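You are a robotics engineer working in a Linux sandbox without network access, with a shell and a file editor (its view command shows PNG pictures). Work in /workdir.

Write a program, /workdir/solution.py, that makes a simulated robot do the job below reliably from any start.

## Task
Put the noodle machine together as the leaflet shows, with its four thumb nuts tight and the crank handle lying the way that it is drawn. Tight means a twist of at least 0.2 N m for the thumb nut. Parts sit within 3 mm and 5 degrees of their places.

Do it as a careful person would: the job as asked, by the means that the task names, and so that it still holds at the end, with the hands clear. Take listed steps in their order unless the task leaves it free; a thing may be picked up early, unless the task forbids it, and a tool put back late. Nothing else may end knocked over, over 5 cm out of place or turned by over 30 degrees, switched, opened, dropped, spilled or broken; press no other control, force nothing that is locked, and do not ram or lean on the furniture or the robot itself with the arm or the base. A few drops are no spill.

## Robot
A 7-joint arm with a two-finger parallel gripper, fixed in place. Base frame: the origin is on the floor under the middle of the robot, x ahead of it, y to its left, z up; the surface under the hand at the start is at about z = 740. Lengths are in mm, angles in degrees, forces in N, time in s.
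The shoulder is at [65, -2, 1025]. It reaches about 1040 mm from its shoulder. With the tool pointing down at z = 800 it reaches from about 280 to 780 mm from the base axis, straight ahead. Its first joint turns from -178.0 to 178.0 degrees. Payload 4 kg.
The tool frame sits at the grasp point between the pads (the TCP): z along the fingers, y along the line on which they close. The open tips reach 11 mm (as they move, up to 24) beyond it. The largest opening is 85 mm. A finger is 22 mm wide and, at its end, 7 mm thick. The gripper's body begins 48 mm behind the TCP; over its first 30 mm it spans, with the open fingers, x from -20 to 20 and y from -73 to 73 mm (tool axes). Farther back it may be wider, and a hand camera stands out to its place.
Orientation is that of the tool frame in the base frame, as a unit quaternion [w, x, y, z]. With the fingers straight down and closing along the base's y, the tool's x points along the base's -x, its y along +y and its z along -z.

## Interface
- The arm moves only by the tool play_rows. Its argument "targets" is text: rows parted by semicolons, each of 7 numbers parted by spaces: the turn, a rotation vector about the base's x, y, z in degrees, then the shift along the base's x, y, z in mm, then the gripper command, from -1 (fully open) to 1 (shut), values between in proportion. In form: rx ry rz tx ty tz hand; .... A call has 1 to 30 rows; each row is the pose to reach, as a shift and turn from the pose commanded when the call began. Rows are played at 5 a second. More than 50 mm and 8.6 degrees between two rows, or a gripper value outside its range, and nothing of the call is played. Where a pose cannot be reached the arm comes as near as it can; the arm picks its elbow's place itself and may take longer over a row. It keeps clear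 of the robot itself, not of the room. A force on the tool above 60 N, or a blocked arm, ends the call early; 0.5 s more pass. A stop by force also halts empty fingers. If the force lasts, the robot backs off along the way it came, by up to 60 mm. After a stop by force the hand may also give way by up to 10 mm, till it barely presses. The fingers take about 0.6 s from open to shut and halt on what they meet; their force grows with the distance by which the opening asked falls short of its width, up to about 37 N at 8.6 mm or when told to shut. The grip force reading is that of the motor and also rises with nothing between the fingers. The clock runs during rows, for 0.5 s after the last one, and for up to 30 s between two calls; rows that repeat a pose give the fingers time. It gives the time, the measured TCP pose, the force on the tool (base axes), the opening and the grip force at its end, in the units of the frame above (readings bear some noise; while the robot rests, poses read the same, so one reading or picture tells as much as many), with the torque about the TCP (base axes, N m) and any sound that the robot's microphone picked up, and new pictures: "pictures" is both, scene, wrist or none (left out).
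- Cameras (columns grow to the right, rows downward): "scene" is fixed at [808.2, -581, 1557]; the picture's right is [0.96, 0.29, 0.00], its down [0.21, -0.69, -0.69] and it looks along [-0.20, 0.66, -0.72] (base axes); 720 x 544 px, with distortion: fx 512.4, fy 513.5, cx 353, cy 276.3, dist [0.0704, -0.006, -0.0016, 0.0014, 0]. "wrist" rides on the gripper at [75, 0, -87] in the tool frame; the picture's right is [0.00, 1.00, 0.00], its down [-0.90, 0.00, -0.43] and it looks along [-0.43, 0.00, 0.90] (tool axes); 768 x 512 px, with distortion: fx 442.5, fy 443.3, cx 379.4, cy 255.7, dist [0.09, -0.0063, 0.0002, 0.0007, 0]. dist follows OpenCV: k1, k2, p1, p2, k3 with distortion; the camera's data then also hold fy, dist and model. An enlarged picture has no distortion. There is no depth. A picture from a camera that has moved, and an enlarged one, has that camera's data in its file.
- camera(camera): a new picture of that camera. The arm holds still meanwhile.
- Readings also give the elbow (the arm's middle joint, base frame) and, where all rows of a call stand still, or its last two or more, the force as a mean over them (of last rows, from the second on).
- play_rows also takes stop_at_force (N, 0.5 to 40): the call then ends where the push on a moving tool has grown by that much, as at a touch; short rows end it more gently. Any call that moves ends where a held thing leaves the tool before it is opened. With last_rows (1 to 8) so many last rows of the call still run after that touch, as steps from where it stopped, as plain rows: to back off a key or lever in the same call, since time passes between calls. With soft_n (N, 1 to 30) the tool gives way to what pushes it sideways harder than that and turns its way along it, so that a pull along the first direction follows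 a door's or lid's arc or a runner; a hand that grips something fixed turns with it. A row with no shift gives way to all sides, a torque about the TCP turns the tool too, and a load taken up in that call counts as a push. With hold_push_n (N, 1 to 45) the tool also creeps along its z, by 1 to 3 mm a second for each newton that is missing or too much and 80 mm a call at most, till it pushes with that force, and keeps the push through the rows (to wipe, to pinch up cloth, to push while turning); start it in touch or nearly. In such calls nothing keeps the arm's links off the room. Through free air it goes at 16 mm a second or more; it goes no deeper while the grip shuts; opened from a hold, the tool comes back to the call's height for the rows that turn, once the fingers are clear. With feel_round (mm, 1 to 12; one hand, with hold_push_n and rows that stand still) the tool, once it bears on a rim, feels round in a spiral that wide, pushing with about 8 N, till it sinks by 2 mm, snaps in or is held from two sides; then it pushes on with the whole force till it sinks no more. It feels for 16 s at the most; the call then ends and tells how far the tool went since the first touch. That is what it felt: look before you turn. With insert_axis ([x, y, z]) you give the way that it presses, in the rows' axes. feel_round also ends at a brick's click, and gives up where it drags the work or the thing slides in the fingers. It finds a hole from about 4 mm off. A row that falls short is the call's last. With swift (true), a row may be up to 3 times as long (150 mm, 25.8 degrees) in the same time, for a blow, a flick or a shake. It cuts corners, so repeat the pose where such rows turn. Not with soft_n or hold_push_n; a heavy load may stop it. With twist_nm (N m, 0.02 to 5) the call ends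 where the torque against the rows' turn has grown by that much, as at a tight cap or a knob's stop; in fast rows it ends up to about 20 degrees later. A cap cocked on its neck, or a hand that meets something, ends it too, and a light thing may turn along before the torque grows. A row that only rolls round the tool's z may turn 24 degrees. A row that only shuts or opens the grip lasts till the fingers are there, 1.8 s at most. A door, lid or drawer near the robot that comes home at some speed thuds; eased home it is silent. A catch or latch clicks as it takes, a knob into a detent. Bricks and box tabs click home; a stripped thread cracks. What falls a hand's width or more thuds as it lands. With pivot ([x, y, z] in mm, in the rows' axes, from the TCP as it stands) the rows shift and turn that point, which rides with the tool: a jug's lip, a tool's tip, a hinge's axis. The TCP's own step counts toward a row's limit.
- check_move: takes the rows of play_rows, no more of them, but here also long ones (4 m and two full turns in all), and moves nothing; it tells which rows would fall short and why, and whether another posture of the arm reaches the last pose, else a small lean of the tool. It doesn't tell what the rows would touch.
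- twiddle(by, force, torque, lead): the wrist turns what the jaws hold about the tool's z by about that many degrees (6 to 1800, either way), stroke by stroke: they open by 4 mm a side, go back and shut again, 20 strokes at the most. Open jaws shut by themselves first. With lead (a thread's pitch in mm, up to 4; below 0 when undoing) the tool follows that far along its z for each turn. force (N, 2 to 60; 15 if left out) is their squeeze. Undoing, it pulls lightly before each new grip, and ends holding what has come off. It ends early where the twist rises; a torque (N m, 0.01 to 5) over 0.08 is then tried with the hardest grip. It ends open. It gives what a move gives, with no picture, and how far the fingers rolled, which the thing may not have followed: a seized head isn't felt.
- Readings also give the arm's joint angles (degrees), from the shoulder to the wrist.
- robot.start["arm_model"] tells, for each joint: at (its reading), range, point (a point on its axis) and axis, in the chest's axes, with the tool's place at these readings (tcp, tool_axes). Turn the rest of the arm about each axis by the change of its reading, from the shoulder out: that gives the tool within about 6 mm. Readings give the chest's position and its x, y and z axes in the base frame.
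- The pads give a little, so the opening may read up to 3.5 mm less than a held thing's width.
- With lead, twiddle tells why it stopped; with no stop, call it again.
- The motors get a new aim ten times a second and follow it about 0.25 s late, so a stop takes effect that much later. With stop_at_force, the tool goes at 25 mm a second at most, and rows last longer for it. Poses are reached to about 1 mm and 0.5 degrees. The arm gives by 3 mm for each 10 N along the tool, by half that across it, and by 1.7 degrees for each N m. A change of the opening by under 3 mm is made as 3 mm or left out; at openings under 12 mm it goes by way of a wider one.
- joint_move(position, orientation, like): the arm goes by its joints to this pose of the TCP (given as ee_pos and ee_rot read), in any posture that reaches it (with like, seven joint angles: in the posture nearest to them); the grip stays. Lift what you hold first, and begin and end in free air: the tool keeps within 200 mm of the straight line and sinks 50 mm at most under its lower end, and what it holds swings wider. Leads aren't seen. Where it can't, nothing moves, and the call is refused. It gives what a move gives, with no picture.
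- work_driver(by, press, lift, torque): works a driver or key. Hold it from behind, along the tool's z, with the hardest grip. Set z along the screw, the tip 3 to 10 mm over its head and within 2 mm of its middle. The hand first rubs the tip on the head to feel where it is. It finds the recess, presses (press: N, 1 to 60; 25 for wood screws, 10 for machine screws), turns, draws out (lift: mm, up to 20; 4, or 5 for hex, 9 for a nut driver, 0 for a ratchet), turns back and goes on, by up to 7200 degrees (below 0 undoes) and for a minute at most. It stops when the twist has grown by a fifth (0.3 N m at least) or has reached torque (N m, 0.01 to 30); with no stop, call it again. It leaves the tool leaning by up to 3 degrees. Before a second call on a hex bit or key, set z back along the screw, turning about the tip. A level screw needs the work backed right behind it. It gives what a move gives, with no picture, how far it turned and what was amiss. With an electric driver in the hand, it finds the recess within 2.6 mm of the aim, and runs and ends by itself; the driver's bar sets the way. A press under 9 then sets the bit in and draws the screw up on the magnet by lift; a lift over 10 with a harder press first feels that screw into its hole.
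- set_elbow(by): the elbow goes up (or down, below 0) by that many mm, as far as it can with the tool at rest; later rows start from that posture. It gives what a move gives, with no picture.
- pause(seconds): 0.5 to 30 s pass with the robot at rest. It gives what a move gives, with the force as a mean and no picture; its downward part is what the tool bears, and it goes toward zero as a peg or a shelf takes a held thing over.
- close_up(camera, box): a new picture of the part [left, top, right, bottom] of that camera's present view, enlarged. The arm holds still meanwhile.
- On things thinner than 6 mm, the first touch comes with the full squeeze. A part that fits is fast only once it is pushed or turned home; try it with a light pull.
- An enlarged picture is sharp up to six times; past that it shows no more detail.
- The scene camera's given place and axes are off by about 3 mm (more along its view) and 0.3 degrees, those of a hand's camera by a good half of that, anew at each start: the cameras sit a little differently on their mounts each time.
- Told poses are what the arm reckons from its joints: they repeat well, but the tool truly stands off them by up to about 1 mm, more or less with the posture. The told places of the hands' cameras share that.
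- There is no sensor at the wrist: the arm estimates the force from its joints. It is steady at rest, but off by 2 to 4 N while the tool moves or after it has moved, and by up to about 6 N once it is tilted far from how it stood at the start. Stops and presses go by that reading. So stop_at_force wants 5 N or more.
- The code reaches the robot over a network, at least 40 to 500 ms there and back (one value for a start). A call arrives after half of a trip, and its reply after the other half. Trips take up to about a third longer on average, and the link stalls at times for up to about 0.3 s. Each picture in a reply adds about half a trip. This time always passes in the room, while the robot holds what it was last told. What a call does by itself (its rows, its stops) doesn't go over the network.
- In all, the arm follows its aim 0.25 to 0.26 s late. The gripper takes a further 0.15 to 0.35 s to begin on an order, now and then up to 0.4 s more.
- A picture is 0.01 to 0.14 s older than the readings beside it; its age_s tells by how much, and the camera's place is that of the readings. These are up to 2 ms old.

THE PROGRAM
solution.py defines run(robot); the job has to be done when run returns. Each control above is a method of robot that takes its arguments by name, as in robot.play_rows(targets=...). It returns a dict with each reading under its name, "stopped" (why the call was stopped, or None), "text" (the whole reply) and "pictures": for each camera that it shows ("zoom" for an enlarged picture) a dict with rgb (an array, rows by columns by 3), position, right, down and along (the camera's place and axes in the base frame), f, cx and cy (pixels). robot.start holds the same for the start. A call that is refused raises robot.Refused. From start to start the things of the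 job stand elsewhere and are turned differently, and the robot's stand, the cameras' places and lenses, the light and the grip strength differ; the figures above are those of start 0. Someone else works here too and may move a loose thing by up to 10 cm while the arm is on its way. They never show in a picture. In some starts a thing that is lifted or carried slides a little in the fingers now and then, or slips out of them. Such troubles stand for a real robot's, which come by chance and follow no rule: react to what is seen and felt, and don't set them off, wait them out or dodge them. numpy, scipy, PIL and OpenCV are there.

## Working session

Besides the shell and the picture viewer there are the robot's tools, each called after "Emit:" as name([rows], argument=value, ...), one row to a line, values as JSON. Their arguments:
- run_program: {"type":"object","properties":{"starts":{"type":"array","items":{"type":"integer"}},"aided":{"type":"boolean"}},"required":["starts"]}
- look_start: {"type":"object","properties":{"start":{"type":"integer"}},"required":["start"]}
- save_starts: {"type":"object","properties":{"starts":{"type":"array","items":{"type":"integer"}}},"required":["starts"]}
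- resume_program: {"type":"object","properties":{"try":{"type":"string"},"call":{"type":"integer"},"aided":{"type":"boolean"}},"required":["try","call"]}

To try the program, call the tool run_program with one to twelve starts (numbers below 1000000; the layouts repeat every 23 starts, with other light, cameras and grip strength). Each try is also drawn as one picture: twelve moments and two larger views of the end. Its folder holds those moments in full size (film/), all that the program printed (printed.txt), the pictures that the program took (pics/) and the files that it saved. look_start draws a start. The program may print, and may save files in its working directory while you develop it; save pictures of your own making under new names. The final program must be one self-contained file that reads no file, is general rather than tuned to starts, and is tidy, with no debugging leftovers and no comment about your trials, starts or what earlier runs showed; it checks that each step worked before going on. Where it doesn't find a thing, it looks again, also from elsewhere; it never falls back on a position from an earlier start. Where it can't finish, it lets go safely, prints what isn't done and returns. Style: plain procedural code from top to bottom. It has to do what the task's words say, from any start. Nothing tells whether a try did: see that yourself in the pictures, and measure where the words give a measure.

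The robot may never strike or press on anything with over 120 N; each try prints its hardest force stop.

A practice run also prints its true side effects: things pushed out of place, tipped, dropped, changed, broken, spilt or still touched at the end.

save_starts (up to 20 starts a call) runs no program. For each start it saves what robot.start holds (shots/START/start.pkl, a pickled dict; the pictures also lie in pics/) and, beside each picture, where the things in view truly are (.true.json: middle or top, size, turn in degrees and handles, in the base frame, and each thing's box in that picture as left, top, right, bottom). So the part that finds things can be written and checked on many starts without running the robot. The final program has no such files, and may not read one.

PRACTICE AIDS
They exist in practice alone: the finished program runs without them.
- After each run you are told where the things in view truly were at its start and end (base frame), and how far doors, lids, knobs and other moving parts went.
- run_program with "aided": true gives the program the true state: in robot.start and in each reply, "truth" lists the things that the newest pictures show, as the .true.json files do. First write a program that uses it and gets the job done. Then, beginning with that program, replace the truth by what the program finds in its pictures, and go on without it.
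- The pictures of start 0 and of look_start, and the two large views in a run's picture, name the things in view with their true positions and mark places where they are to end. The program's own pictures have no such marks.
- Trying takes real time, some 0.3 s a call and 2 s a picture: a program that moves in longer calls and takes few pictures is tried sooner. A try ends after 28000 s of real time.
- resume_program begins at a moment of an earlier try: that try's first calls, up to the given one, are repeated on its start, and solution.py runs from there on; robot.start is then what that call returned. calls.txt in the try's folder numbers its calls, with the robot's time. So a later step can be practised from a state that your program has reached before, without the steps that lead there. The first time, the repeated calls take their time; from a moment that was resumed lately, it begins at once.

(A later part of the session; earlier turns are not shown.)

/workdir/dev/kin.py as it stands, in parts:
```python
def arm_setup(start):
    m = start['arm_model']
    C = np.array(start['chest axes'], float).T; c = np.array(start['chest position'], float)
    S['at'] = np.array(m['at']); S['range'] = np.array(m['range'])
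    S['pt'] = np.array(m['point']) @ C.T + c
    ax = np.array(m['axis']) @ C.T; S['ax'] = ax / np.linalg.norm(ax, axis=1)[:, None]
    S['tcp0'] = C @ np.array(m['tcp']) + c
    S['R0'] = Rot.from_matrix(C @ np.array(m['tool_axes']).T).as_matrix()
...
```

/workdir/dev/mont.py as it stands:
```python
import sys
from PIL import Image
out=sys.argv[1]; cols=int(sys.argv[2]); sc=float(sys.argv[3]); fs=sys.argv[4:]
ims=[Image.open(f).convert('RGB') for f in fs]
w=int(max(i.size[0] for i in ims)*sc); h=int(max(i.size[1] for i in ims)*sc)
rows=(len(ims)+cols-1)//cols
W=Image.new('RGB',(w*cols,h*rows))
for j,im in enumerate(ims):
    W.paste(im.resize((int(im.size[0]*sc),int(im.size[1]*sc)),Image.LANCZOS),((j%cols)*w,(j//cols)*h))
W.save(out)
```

Emit:
run_program(starts=[0], aided=true)

```text
start 0: the program ran to its end; ended at 373 s after 161 calls; force stops 0; side effects: none; picture: runs/006_start0/film.png
truly, at the start (base frame, mm): noodle machine frame middle [579.0, 223.0, 806.0], turned -44.0 degrees; bearing block middle [364.0, 197.0, 759.0], turned -43.0 degrees; bearing block middle [614.0, -15.0, 759.0], turned -134.0 degrees; bearing block middle [733.0, 114.0, 759.0], turned 13.0 degrees; bearing block middle [683.0, -116.0, 759.0], turned -151.0 degrees; smooth roller middle [290.0, 309.0, 764.0], turned 43.0 degrees; ribbed roller middle [388.0, 401.0, 762.0], turned -138.0 degrees; clamp bar middle [731.0, -183.0, 745.0], turned -54.0 degrees; smooth roller middle [342.0, 356.0, 764.0], turned 43.0 degrees; ribbed roller middle [429.0, 439.0, 762.0], turned -138.0 degrees; clamp bar middle [794.0, -214.0, 745.0], turned -28.0 degrees; noodle catcher middle [824.0, -57.0, 758.0], turned -51.0 degrees; finger guard middle [607.0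, 511.0, 752.0], turned 87.0 degrees; feed chute middle [881.0, 42.0, 752.0], turned -48.0 degrees; crank handle middle [694.0, 32.0, 749.0], turned -50.0 degrees; thumb nut middle [240.0, 258.0, 747.0], turned -57.0 degrees
truly, at the end (base frame, mm): noodle machine frame middle [579.0, 223.0, 806.0], turned -44.0 degrees; bearing block middle [364.0, 197.0, 759.0], turned -43.0 degrees; bearing block middle [614.0, -15.0, 759.0], turned -134.0 degrees; bearing block middle [733.0, 114.0, 759.0], turned 13.0 degrees; bearing block middle [683.0, -116.0, 759.0], turned -151.0 degrees; smooth roller middle [290.0, 309.0, 764.0], turned 43.0 degrees; ribbed roller middle [388.0, 401.0, 762.0], turned -138.0 degrees; clamp bar middle [731.0, -183.0, 745.0], turned -54.0 degrees; smooth roller middle [342.0, 356.0, 764.0], turned 43.0 degrees; ribbed roller middle [429.0, 439.0, 762.0], turned -138.0 degrees; clamp bar middle [794.0, -214.0, 745.0], turned -28.0 degrees; noodle catcher middle [824.0, -57.0, 758.0], turned -51.0 degrees; finger guard middle [607.0, 511.0, 752.0], turned 87.0 degrees; feed chute middle [881.0, 42.0, 752.0], turned -48.0 degrees; crank handle middle [694.0, 32.0, 749.0], turned -50.0 degrees; thumb nut middle [240.0, 258.0, 747.0], turned -57.0 degrees
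0.6  0. ] [23.9, 37.4, 13.0, 108.1, 52.1, 26.1, -104.2] [-1.4, -0.4, -0.2]
block (-44, 50, 200) 176.7 [ 0.1 -0.4  0.3] [155.7, -65.5, 142.6, 48.5, 22.8, 85.8, -45.8] [-0.2, 2.4, -0.7]
block (-134, 50, 200) 190.4 [-0.5 -0.6 -0.1] [-17.2, 38.2, -3.2, 100.1, -22.2, 35.6, -101.6] [-0.8, 3.0, -0.7]
block (46, 45, 220) 203.2 [-0.  -0.3  0.4] [5.8, 56.7, -2.1, 53.4, 9.2, 79.1, 36.4] [-0.5, 2.8, 1.0]
block (136, 45, 220) 212.3 [ 0.9 -0.3  0.2] [9.7, 35.4, 1.3, 99.0, 13.6, 39.2, 117.3] [-2.0, 2.3, -0.1]
block (-89, 45, 200) 228.6 [ 0.3 -1.  -0.5] [-13.2, 47.5, -0.1, 76.5, -13.0, 59.5, -68.7] [-0.3, 3.2, -3.3]
nut (-44, 0, 200) 236.2 [-0.4  0.3 -1.3] [42.4, 33.5, 9.2, 122.2, 60.0, 32.5, -133.1] [-0.6, -0.4, -2.3]
nut (-44, 55, 220) 244.2 [ 0.2  0.6 -0.2] [-5.2, 49.2, 0.0, 78.4, -14.2, 69.8, -31.7] [-1.3, 2.8, 0.6]
nut (-134, 65, 260) 253.6 [-0.7 -0.5  1.5] [-40.2, 29.3, -14.7, 140.2, -85.1, 23.1, -23.0] [-1.8, 2.2, -0.5]
crank (-50, 0, 220) 262.2 [-0.2 -0.7  0.5] [22.4, 46.0, 6.8, 84.4, 39.7, 43.6, -96.1] [-1.3, 1.0, -2.4]
crank (-50, 50, 220) unreachable 182.08386297257795
crank (-140, 50, 220) 271.2 [ 0.1 -0.6 -0.3] [-9.8, 42.4, -3.0, 89.8, -16.5, 37.7, -119.9] [-1.2, 2.2, -1.4]
crank (130, 30, 240) 290.1 [-0.5 -0.5 -0.5] [4.3, 50.6, -2.1, 61.5, -1.0, 70.0, 124.7] [-1.5, 3.2, -2.1]
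crank (40, 25, 220) 300.5 [-0.9 -0.4 -0.4] [2.0, 52.5, 0.2, 60.7, -6.2, 60.3, 40.8] [-1.5, 1.2, 0.0]
bar (-54, 0, 220) 309.9 [ 0.  -0.6 -0.2] [1.0, 48.4, 8.5, 80.2, 35.0, 34.1, -76.9] [-0.8, 2.1, -2.0]
bar (-144, 45, 220) 317.5 [ 0.1 -0.1  0. ] [-24.1, 54.1, 0.7, 61.9, -12.5, 58.7, -113.4] [-3.0, 2.5, -0.7]
bar (126, 45, 220) 336.8 [-0.   0.3  0.4] [-8.0, 51.3, -0.4, 68.1, 10.8, 53.1, 128.2] [-1.1, 1.1, 0.2]
tray (-51, 0, 240) 351.4 [ 0.6  0.2 -0.2] [9.3, 58.1, 4.5, 51.4, 29.9, 55.7, -72.2] [-0.8, 2.5, -1.9]
tray (-141, 40, 240) refused it found no way there; nothing moved
tray (129, 40, 240) refused it found no way there; nothing moved
tray (-51, 30, 240) unreachable 542.6756526292763
chute (-138, 0, 280) unreachable 733.1041422202317
chute (-138, 40, 280) unreachable 230.94791018403424
chute (132, 35, 280) unreachable 455.04263556291573
chute (-90, 30, 280) unreachable 621.5662625857013
guard (87, 0, 240) 364.4 [0.9 0.5 1.1] [28.1, 55.1, -6.7, 59.7, -29.6, 49.5, 72.4] [0.0, 2.7, -0.9]
guard (177, 45, 240) 372.4 [-0.1 -0.8 -0.1] [51.9, 58.2, 0.6, 48.8, 9.6, 66.7, 121.9] [-0.9, 2.2, -2.9]
guard (87, 35, 240) unreachable 544.7292157051048
guard (-93, 20, 260) unreachable 373.41113328989
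```

```bash
cd /workdir; cut -c1-110 runs/006_start0/printed.txt | head -20; ls runs/006_start0/pics | grep zoom.png | tr '\n' ' '; ls runs/006_start0/pics | head -14;  P=runs/006_start0/pics; python3 dev/mont.py /tmp/a.png 2 1 $(ls $P/*zoom.png | head -8)
```

```text
frame (-44, 0, 330) 13.3 [-0.1  0.   1. ] [43.2, 33.0, 1.5, 77.9, 35.0, 70.5, -98.6] [0.2, 1.8, -1.0]
frame (136, 0, 330) 27.4 [ 0.5 -0.9  1.4] [6.9, 55.4, -4.5, 34.6, -24.1, 109.4, 121.9] [-0.9, 2.0, 0.5]
frame (-44, 50, 330) refused it found no way there; nothing moved
frame (-134, 50, 330) 45.0 [-0.4 -0.3  0.2] [7.0, 14.6, -0.9, 113.6, -15.2, 39.7, -131.2] [-1.6, 1.3, -1.2]
frame (136, 50, 330) 59.8 [1.  0.3 0.5] [47.7, 34.6, -1.5, 80.7, 19.0, 66.8, 78.8] [-0.7, 2.5, 0.0]
frame (-89, 45, 330) 72.3 [ 0.5 -0.5  0.6] [1.9, 33.6, 0.4, 78.5, -12.9, 68.5, -86.1] [-1.1, 2.5, -0.7]
frame (181, 45, 330) 87.6 [-0.1  0.6  0.1] [33.8, 16.7, -1.6, 106.3, 9.7, 47.8, 139.9] [0.4, 2.9, -1.9]
frame (46, 15, 330) 96.9 [-0.6 -0.6  0.8] [20.1, 30.3, -0.9, 76.7, -8.9, 56.6, 29.5] [-2.0, 3.3, -1.2]
rack (-48, 0, 290) 108.1 [-0.6  0.1  0.1] [72.2, 39.7, 1.8, 79.8, 28.7, 79.5, -128.8] [-2.6, 1.1, -0.8]
rack (-48, 45, 290) 115.0 [-0.1  0.2 -0.5] [29.6, 32.8, -0.8, 92.4, -12.9, 58.0, -71.4] [-1.2, 2.0, -0.3]
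rack (132, 45, 290) 126.2 [ 0.6 -0.4 -0.9] [68.8, 39.0, -2.1, 80.5, 12.5, 66.8, 56.0] [-2.4, 3.0, -1.4]
rack (42, 45, 290) 134.1 [-0.1  0.5  0.1] [49.1, 55.6, 1.2, 46.1, -2.3, 89.8, -6.1] [-1.1, 3.4, -0.5]
rack (-138, 45, 290) 147.1 [-0.2 -0.  -0.5] [54.9, 13.8, -1.9, 124.8, 6.8, 30.4, 159.8] [-1.3, 0.4, -0.3]
block (-44, 0, 200) 164.3 [-0.5 -0.6  0. ] [23.9, 37.4, 13.0, 108.1, 52.1, 26.1, -104.2] [-1.4, -0.4, -0.2]
block (-44, 50, 200) 176.7 [ 0.1 -0.4  0.3] [155.7, -65.5, 142.6, 48.5, 22.8, 85.8, -45.8] [-0.2, 2.4, -0.7]
block (-134, 50, 200) 190.4 [-0.5 -0.6 -0.1] [-17.2, 38.2, -3.2, 100.1, -22.2, 35.6, -101.6] [-0.8, 3.0, -0.7]
block (46, 45, 220) 203.2 [-0.  -0.3  0.4] [5.8, 56.7, -2.1, 53.4, 9.2, 79.1, 36.4] [-0.5, 2.8, 1.0]
block (136, 45, 220) 212.3 [ 0.9 -0.3  0.2] [9.7, 35.4, 1.3, 99.0, 13.6, 39.2, 117.3] [-2.0, 2.3, -0.1]
block (-89, 45, 200) 228.6 [ 0.3 -1.  -0.5] [-13.2, 47.5, -0.1, 76.5, -13.0, 59.5, -68.7] [-0.3, 3.2, -3.3]
nut (-44, 0, 200) 236.2 [-0.4  0.3 -1.3] [42.4, 33.5, 9.2, 122.2, 60.0, 32.5, -133.1] [-0.6, -0.4, -2.3]
006_zoom.png 012_zoom.png 020_zoom.png 026_zoom.png 032_zoom.png 038_zoom.png 044_zoom.png 050_zoom.png 056_zoom.png 062_zoom.png 068_zoom.png 074_zoom.png 080_zoom.png 086_zoom.png 092_zoom.png 098_zoom.png 104_zoom.png 110_zoom.png 115_zoom.png 121_zoom.png 126_zoom.png 132_zoom.png 138_zoom.png 144_zoom.png 149_zoom.png 155_zoom.png 160_zoom.png 166_zoom.png 171_zoom.png 181_zoom.png 187_zoom.png 000_scene.json
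000_scene.png
000_wrist.json
000_wrist.png
005_wrist.json
005_wrist.png
006_zoom.json
006_zoom.png
011_wrist.json
011_wrist.png
012_zoom.json
012_zoom.png
019_wrist.json
019_wrist.png
```

View /tmp/a.png

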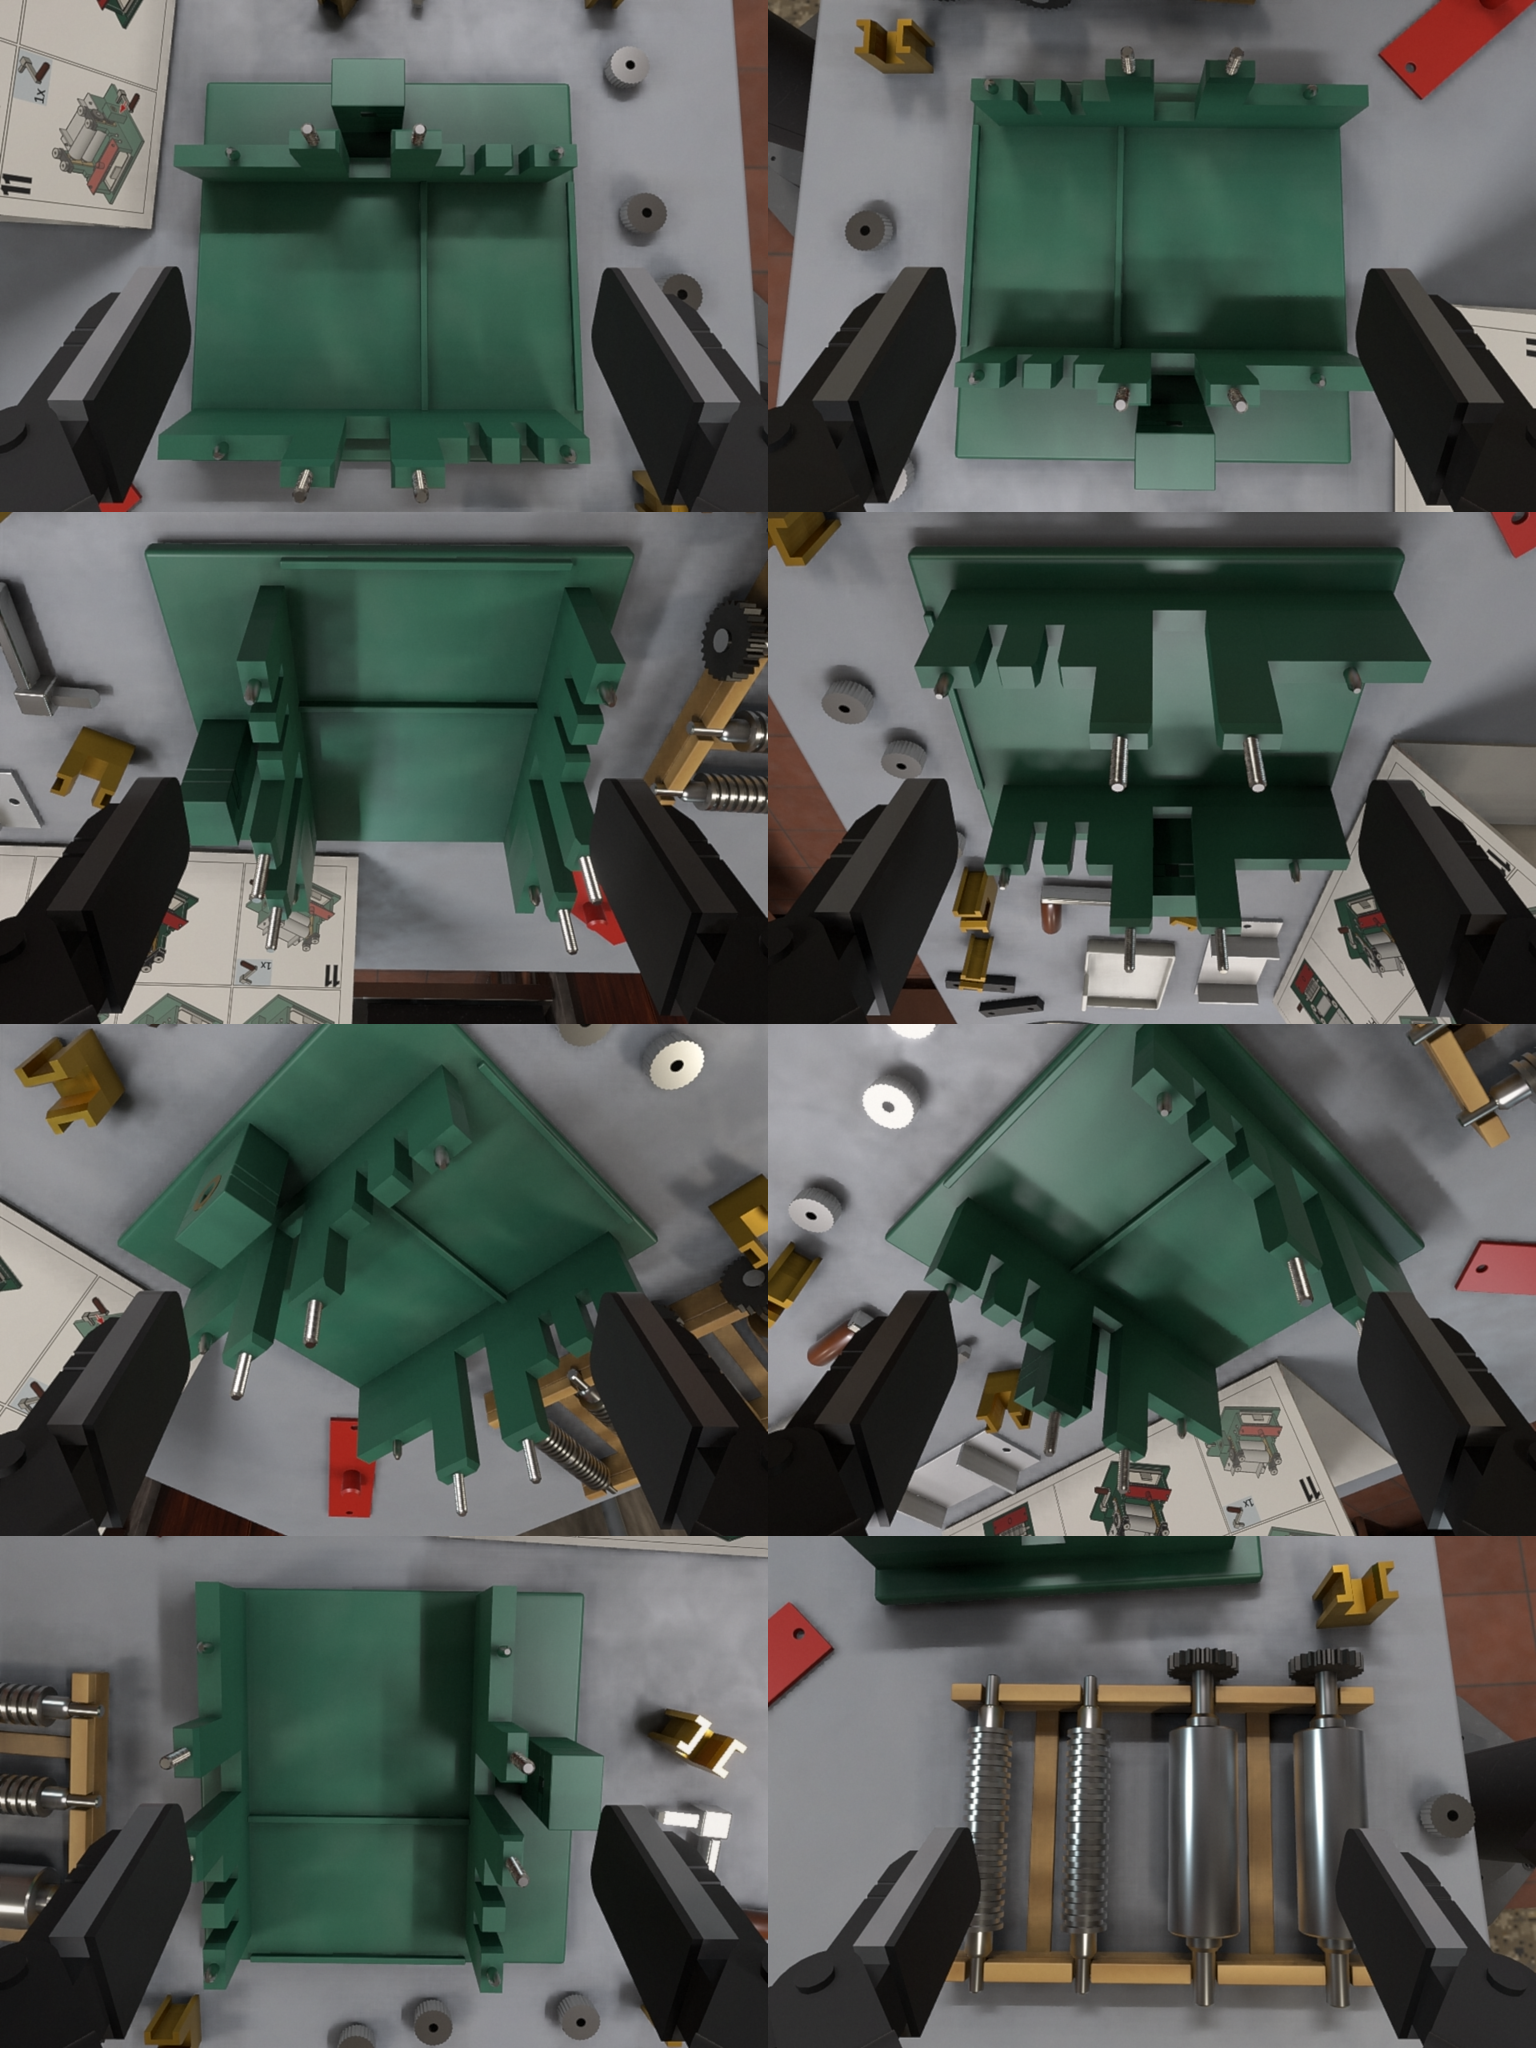

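```bash
cd /workdir; P=runs/006_start0/pics; python3 dev/mont.py /tmp/a.png 3 0.7 $(for i in 074 080 086 092 098 104 110 115 121; do echo $P/${i}_zoom.png; done); python3 dev/mont.py /tmp/b.png 3 0.7 $(for i in 126 132 138 144 149 155 166 181 187 171 056 068; do echo $P/${i}_zoom.png; done)
```

```text
(no output)
```

View /tmp/a.png

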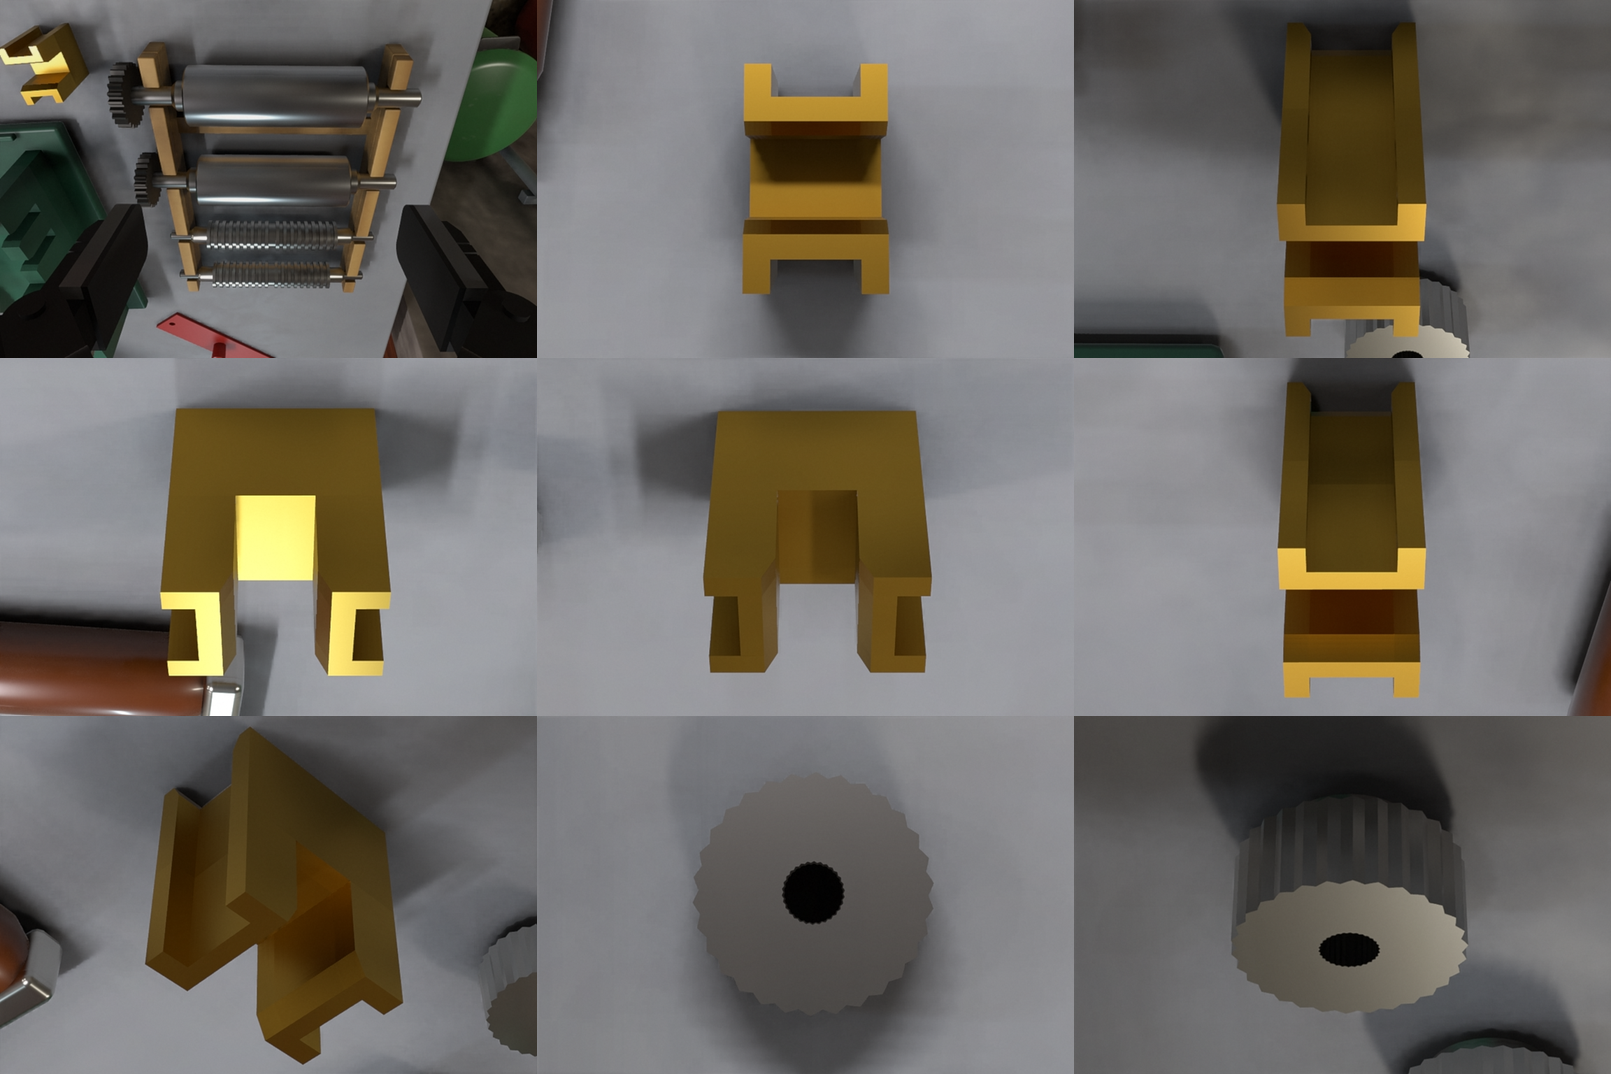

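View /tmp/b.png

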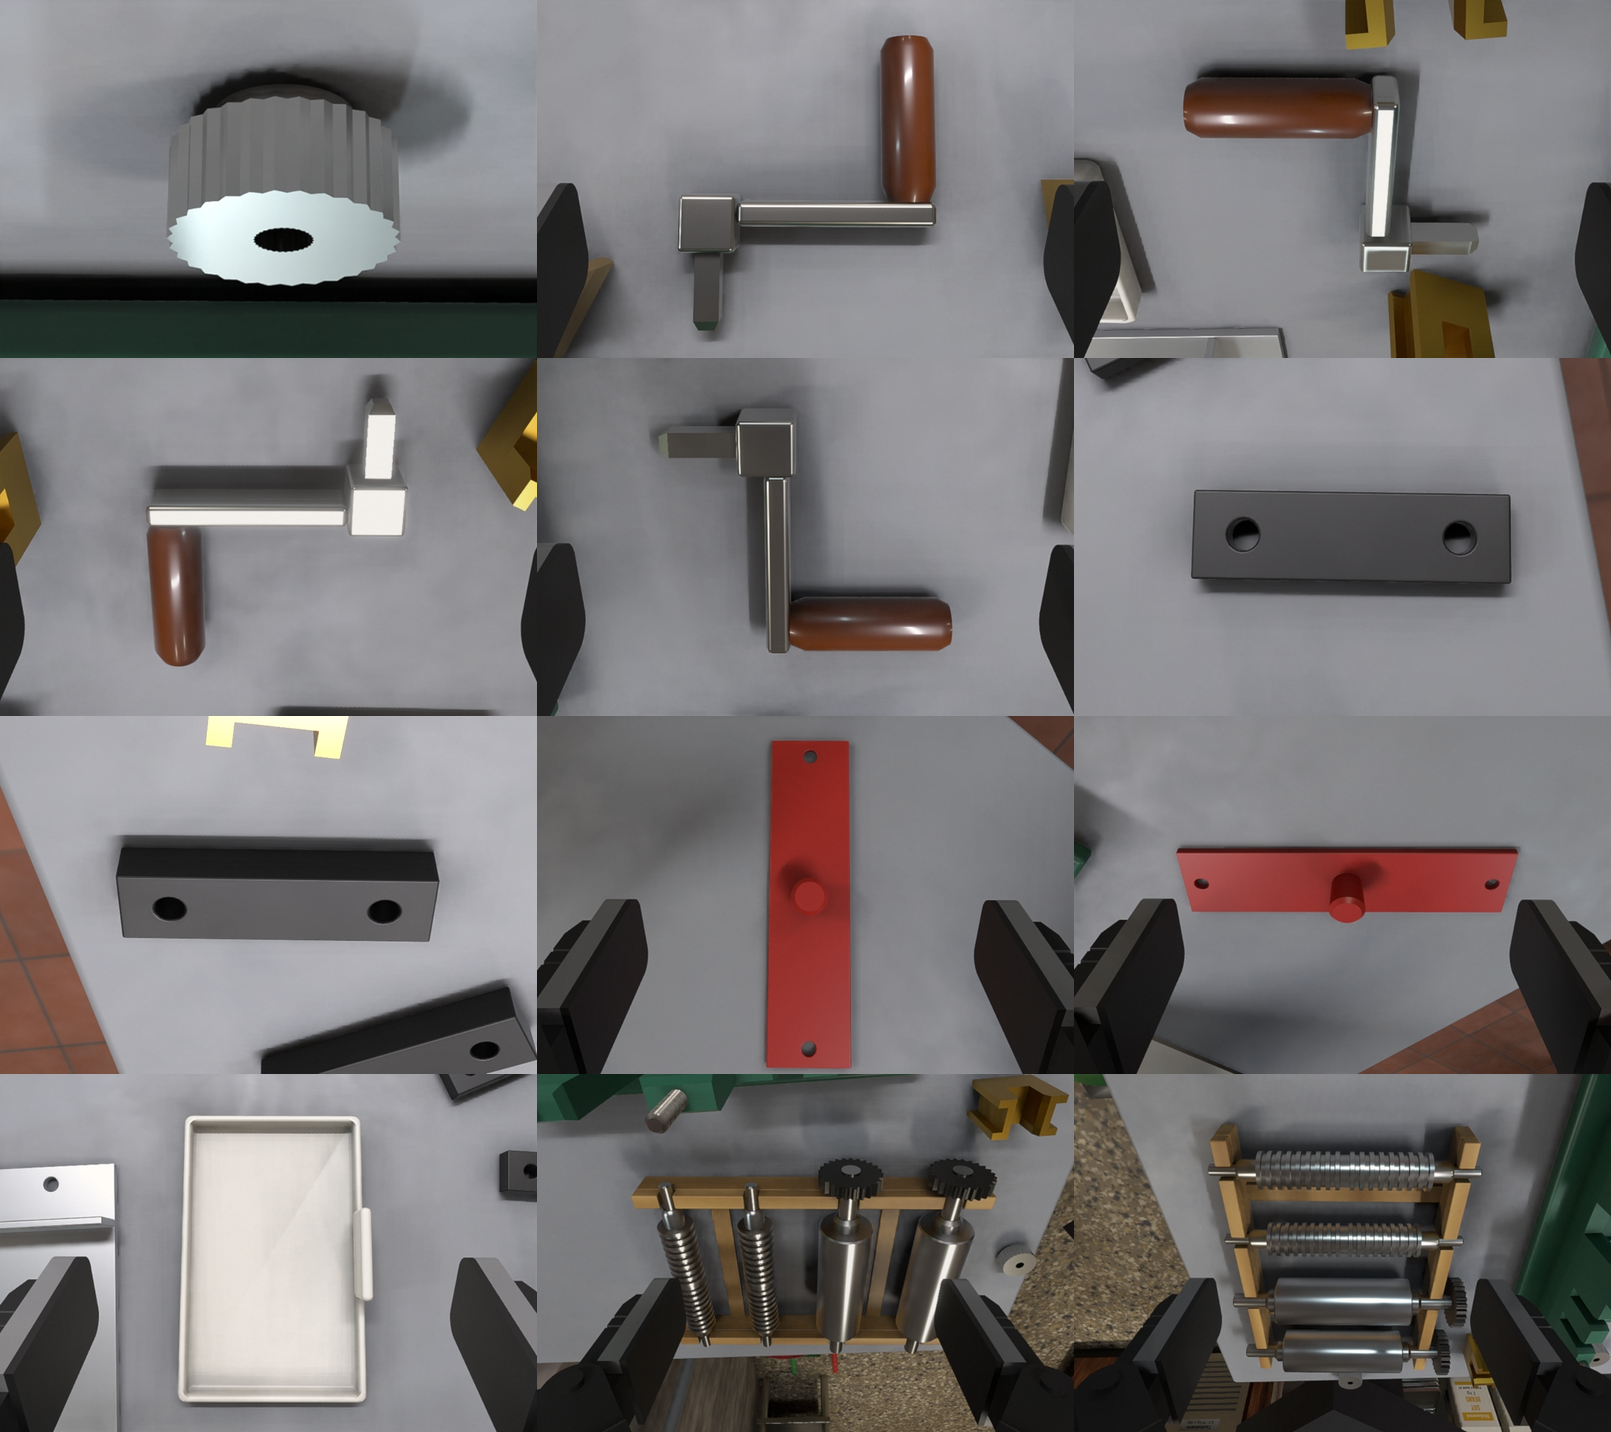

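```bash
cd /workdir; cat > dev/tools.py <<'EOF'
import numpy as np, cv2, json, glob, pickle
from scipy.spatial.transform import Rotation as Rot
np.set_printoptions(precision=2, suppress=True, linewidth=160)
def loadpic(path):
    path = path.rsplit('.', 1)[0] if path.endswith(('.png', '.json')) else path
    d = json.load(open(path + '.json'))
    for k in ('position', 'right', 'down', 'along', 'dist'):
        if k in d: d[k] = np.array(d[k], float)
    d['rgb'] = cv2.imread(path + '.png')[:, :, ::-1].copy()
    return d
def proj0(pic, P):
    d = P - pic['position']; w = d @ pic['along']
    x = d @ pic['right'] / w; y = d @ pic['down'] / w
    k = pic.get('dist', np.zeros(5)); r2 = x*x + y*y; s = 1 + k[0]*r2 + k[1]*r2*r2
    xd = x*s + 2*k[2]*x*y + k[3]*(r2 + 2*x*x); yd = y*s + k[2]*(r2 + 2*y*y) + 2*k[3]*x*y
    return np.stack([pic['cx'] + pic['f']*xd, pic['cy'] + pic.get('fy', pic['f'])*yd], -1)
def orthoview(pic, O, U, V, ur, vr, sc, grid=10, gain=1.0):
    u = np.arange(ur[0], ur[1], 1/sc); v = np.arange(vr[1], vr[0], -1/sc)
    P = np.array(O) + u[None, :, None]*np.array(U) + v[:, None, None]*np.array(V)
    m = proj0(pic, P).astype(np.float32)
    im = cv2.remap(pic['rgb'], m[..., 0], m[..., 1], cv2.INTER_CUBIC)
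    im = np.clip(255*(im/255.)**(1/gain), 0, 255).astype(np.uint8)
    ov = im.copy()
    for a in range(int(np.ceil(ur[0]/grid))*grid, int(ur[1]), grid):
        x = int(round((a-ur[0])*sc)); cv2.line(ov, (x, 0), (x, im.shape[0]), (255, 255, 0), 1); cv2.putText(im, str(a), (x+2, 10), 0, 0.35, (255, 0, 255))
    for a in range(int(np.ceil(vr[0]/grid))*grid, int(vr[1]), grid):
        y = int(round((vr[1]-a)*sc)); cv2.line(ov, (0, y), (im.shape[1], y), (255, 255, 0), 1); cv2.putText(im, str(a), (0, y-2), 0, 0.35, (255, 0, 255))
    return cv2.addWeighted(im, 0.8, ov, 0.2, 0)
def save(name, *ims, axis=0):
    if axis == 0:
        w = max(i.shape[1] for i in ims); ims = [np.pad(i, ((0, 0), (0, w-i.shape[1]), (0, 0))) for i in ims]
    else:
        w = max(i.shape[0] for i in ims); ims = [np.pad(i, ((0, w-i.shape[0]), (0, 0), (0, 0))) for i in ims]
    cv2.imwrite(name, np.concatenate(ims, axis)[:, :, ::-1])
def Rzz(a): return Rot.from_euler('z', a, degrees=True).as_matrix()
EOF
cat > /tmp/t.py <<'EOF'
exec(open('dev/tools.py').read())
P='runs/006_start0/pics/'
R=Rzz(-44); F=np.array([579,223,740.]); ex,ey,ez=R.T
a=orthoview(loadpic(P+'006_zoom'),F+10*ez,ey,-ex,(-130,130),(-130,130),3.5,gain=1.5)
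b=orthoview(loadpic(P+'026_zoom'),F-103*ex,ey,ez,(-130,130),(-5,140),5,gain=2)
save('/tmp/a.png',a,b)
EOF
python3 /tmp/t.py
```

```text
(no output)
```

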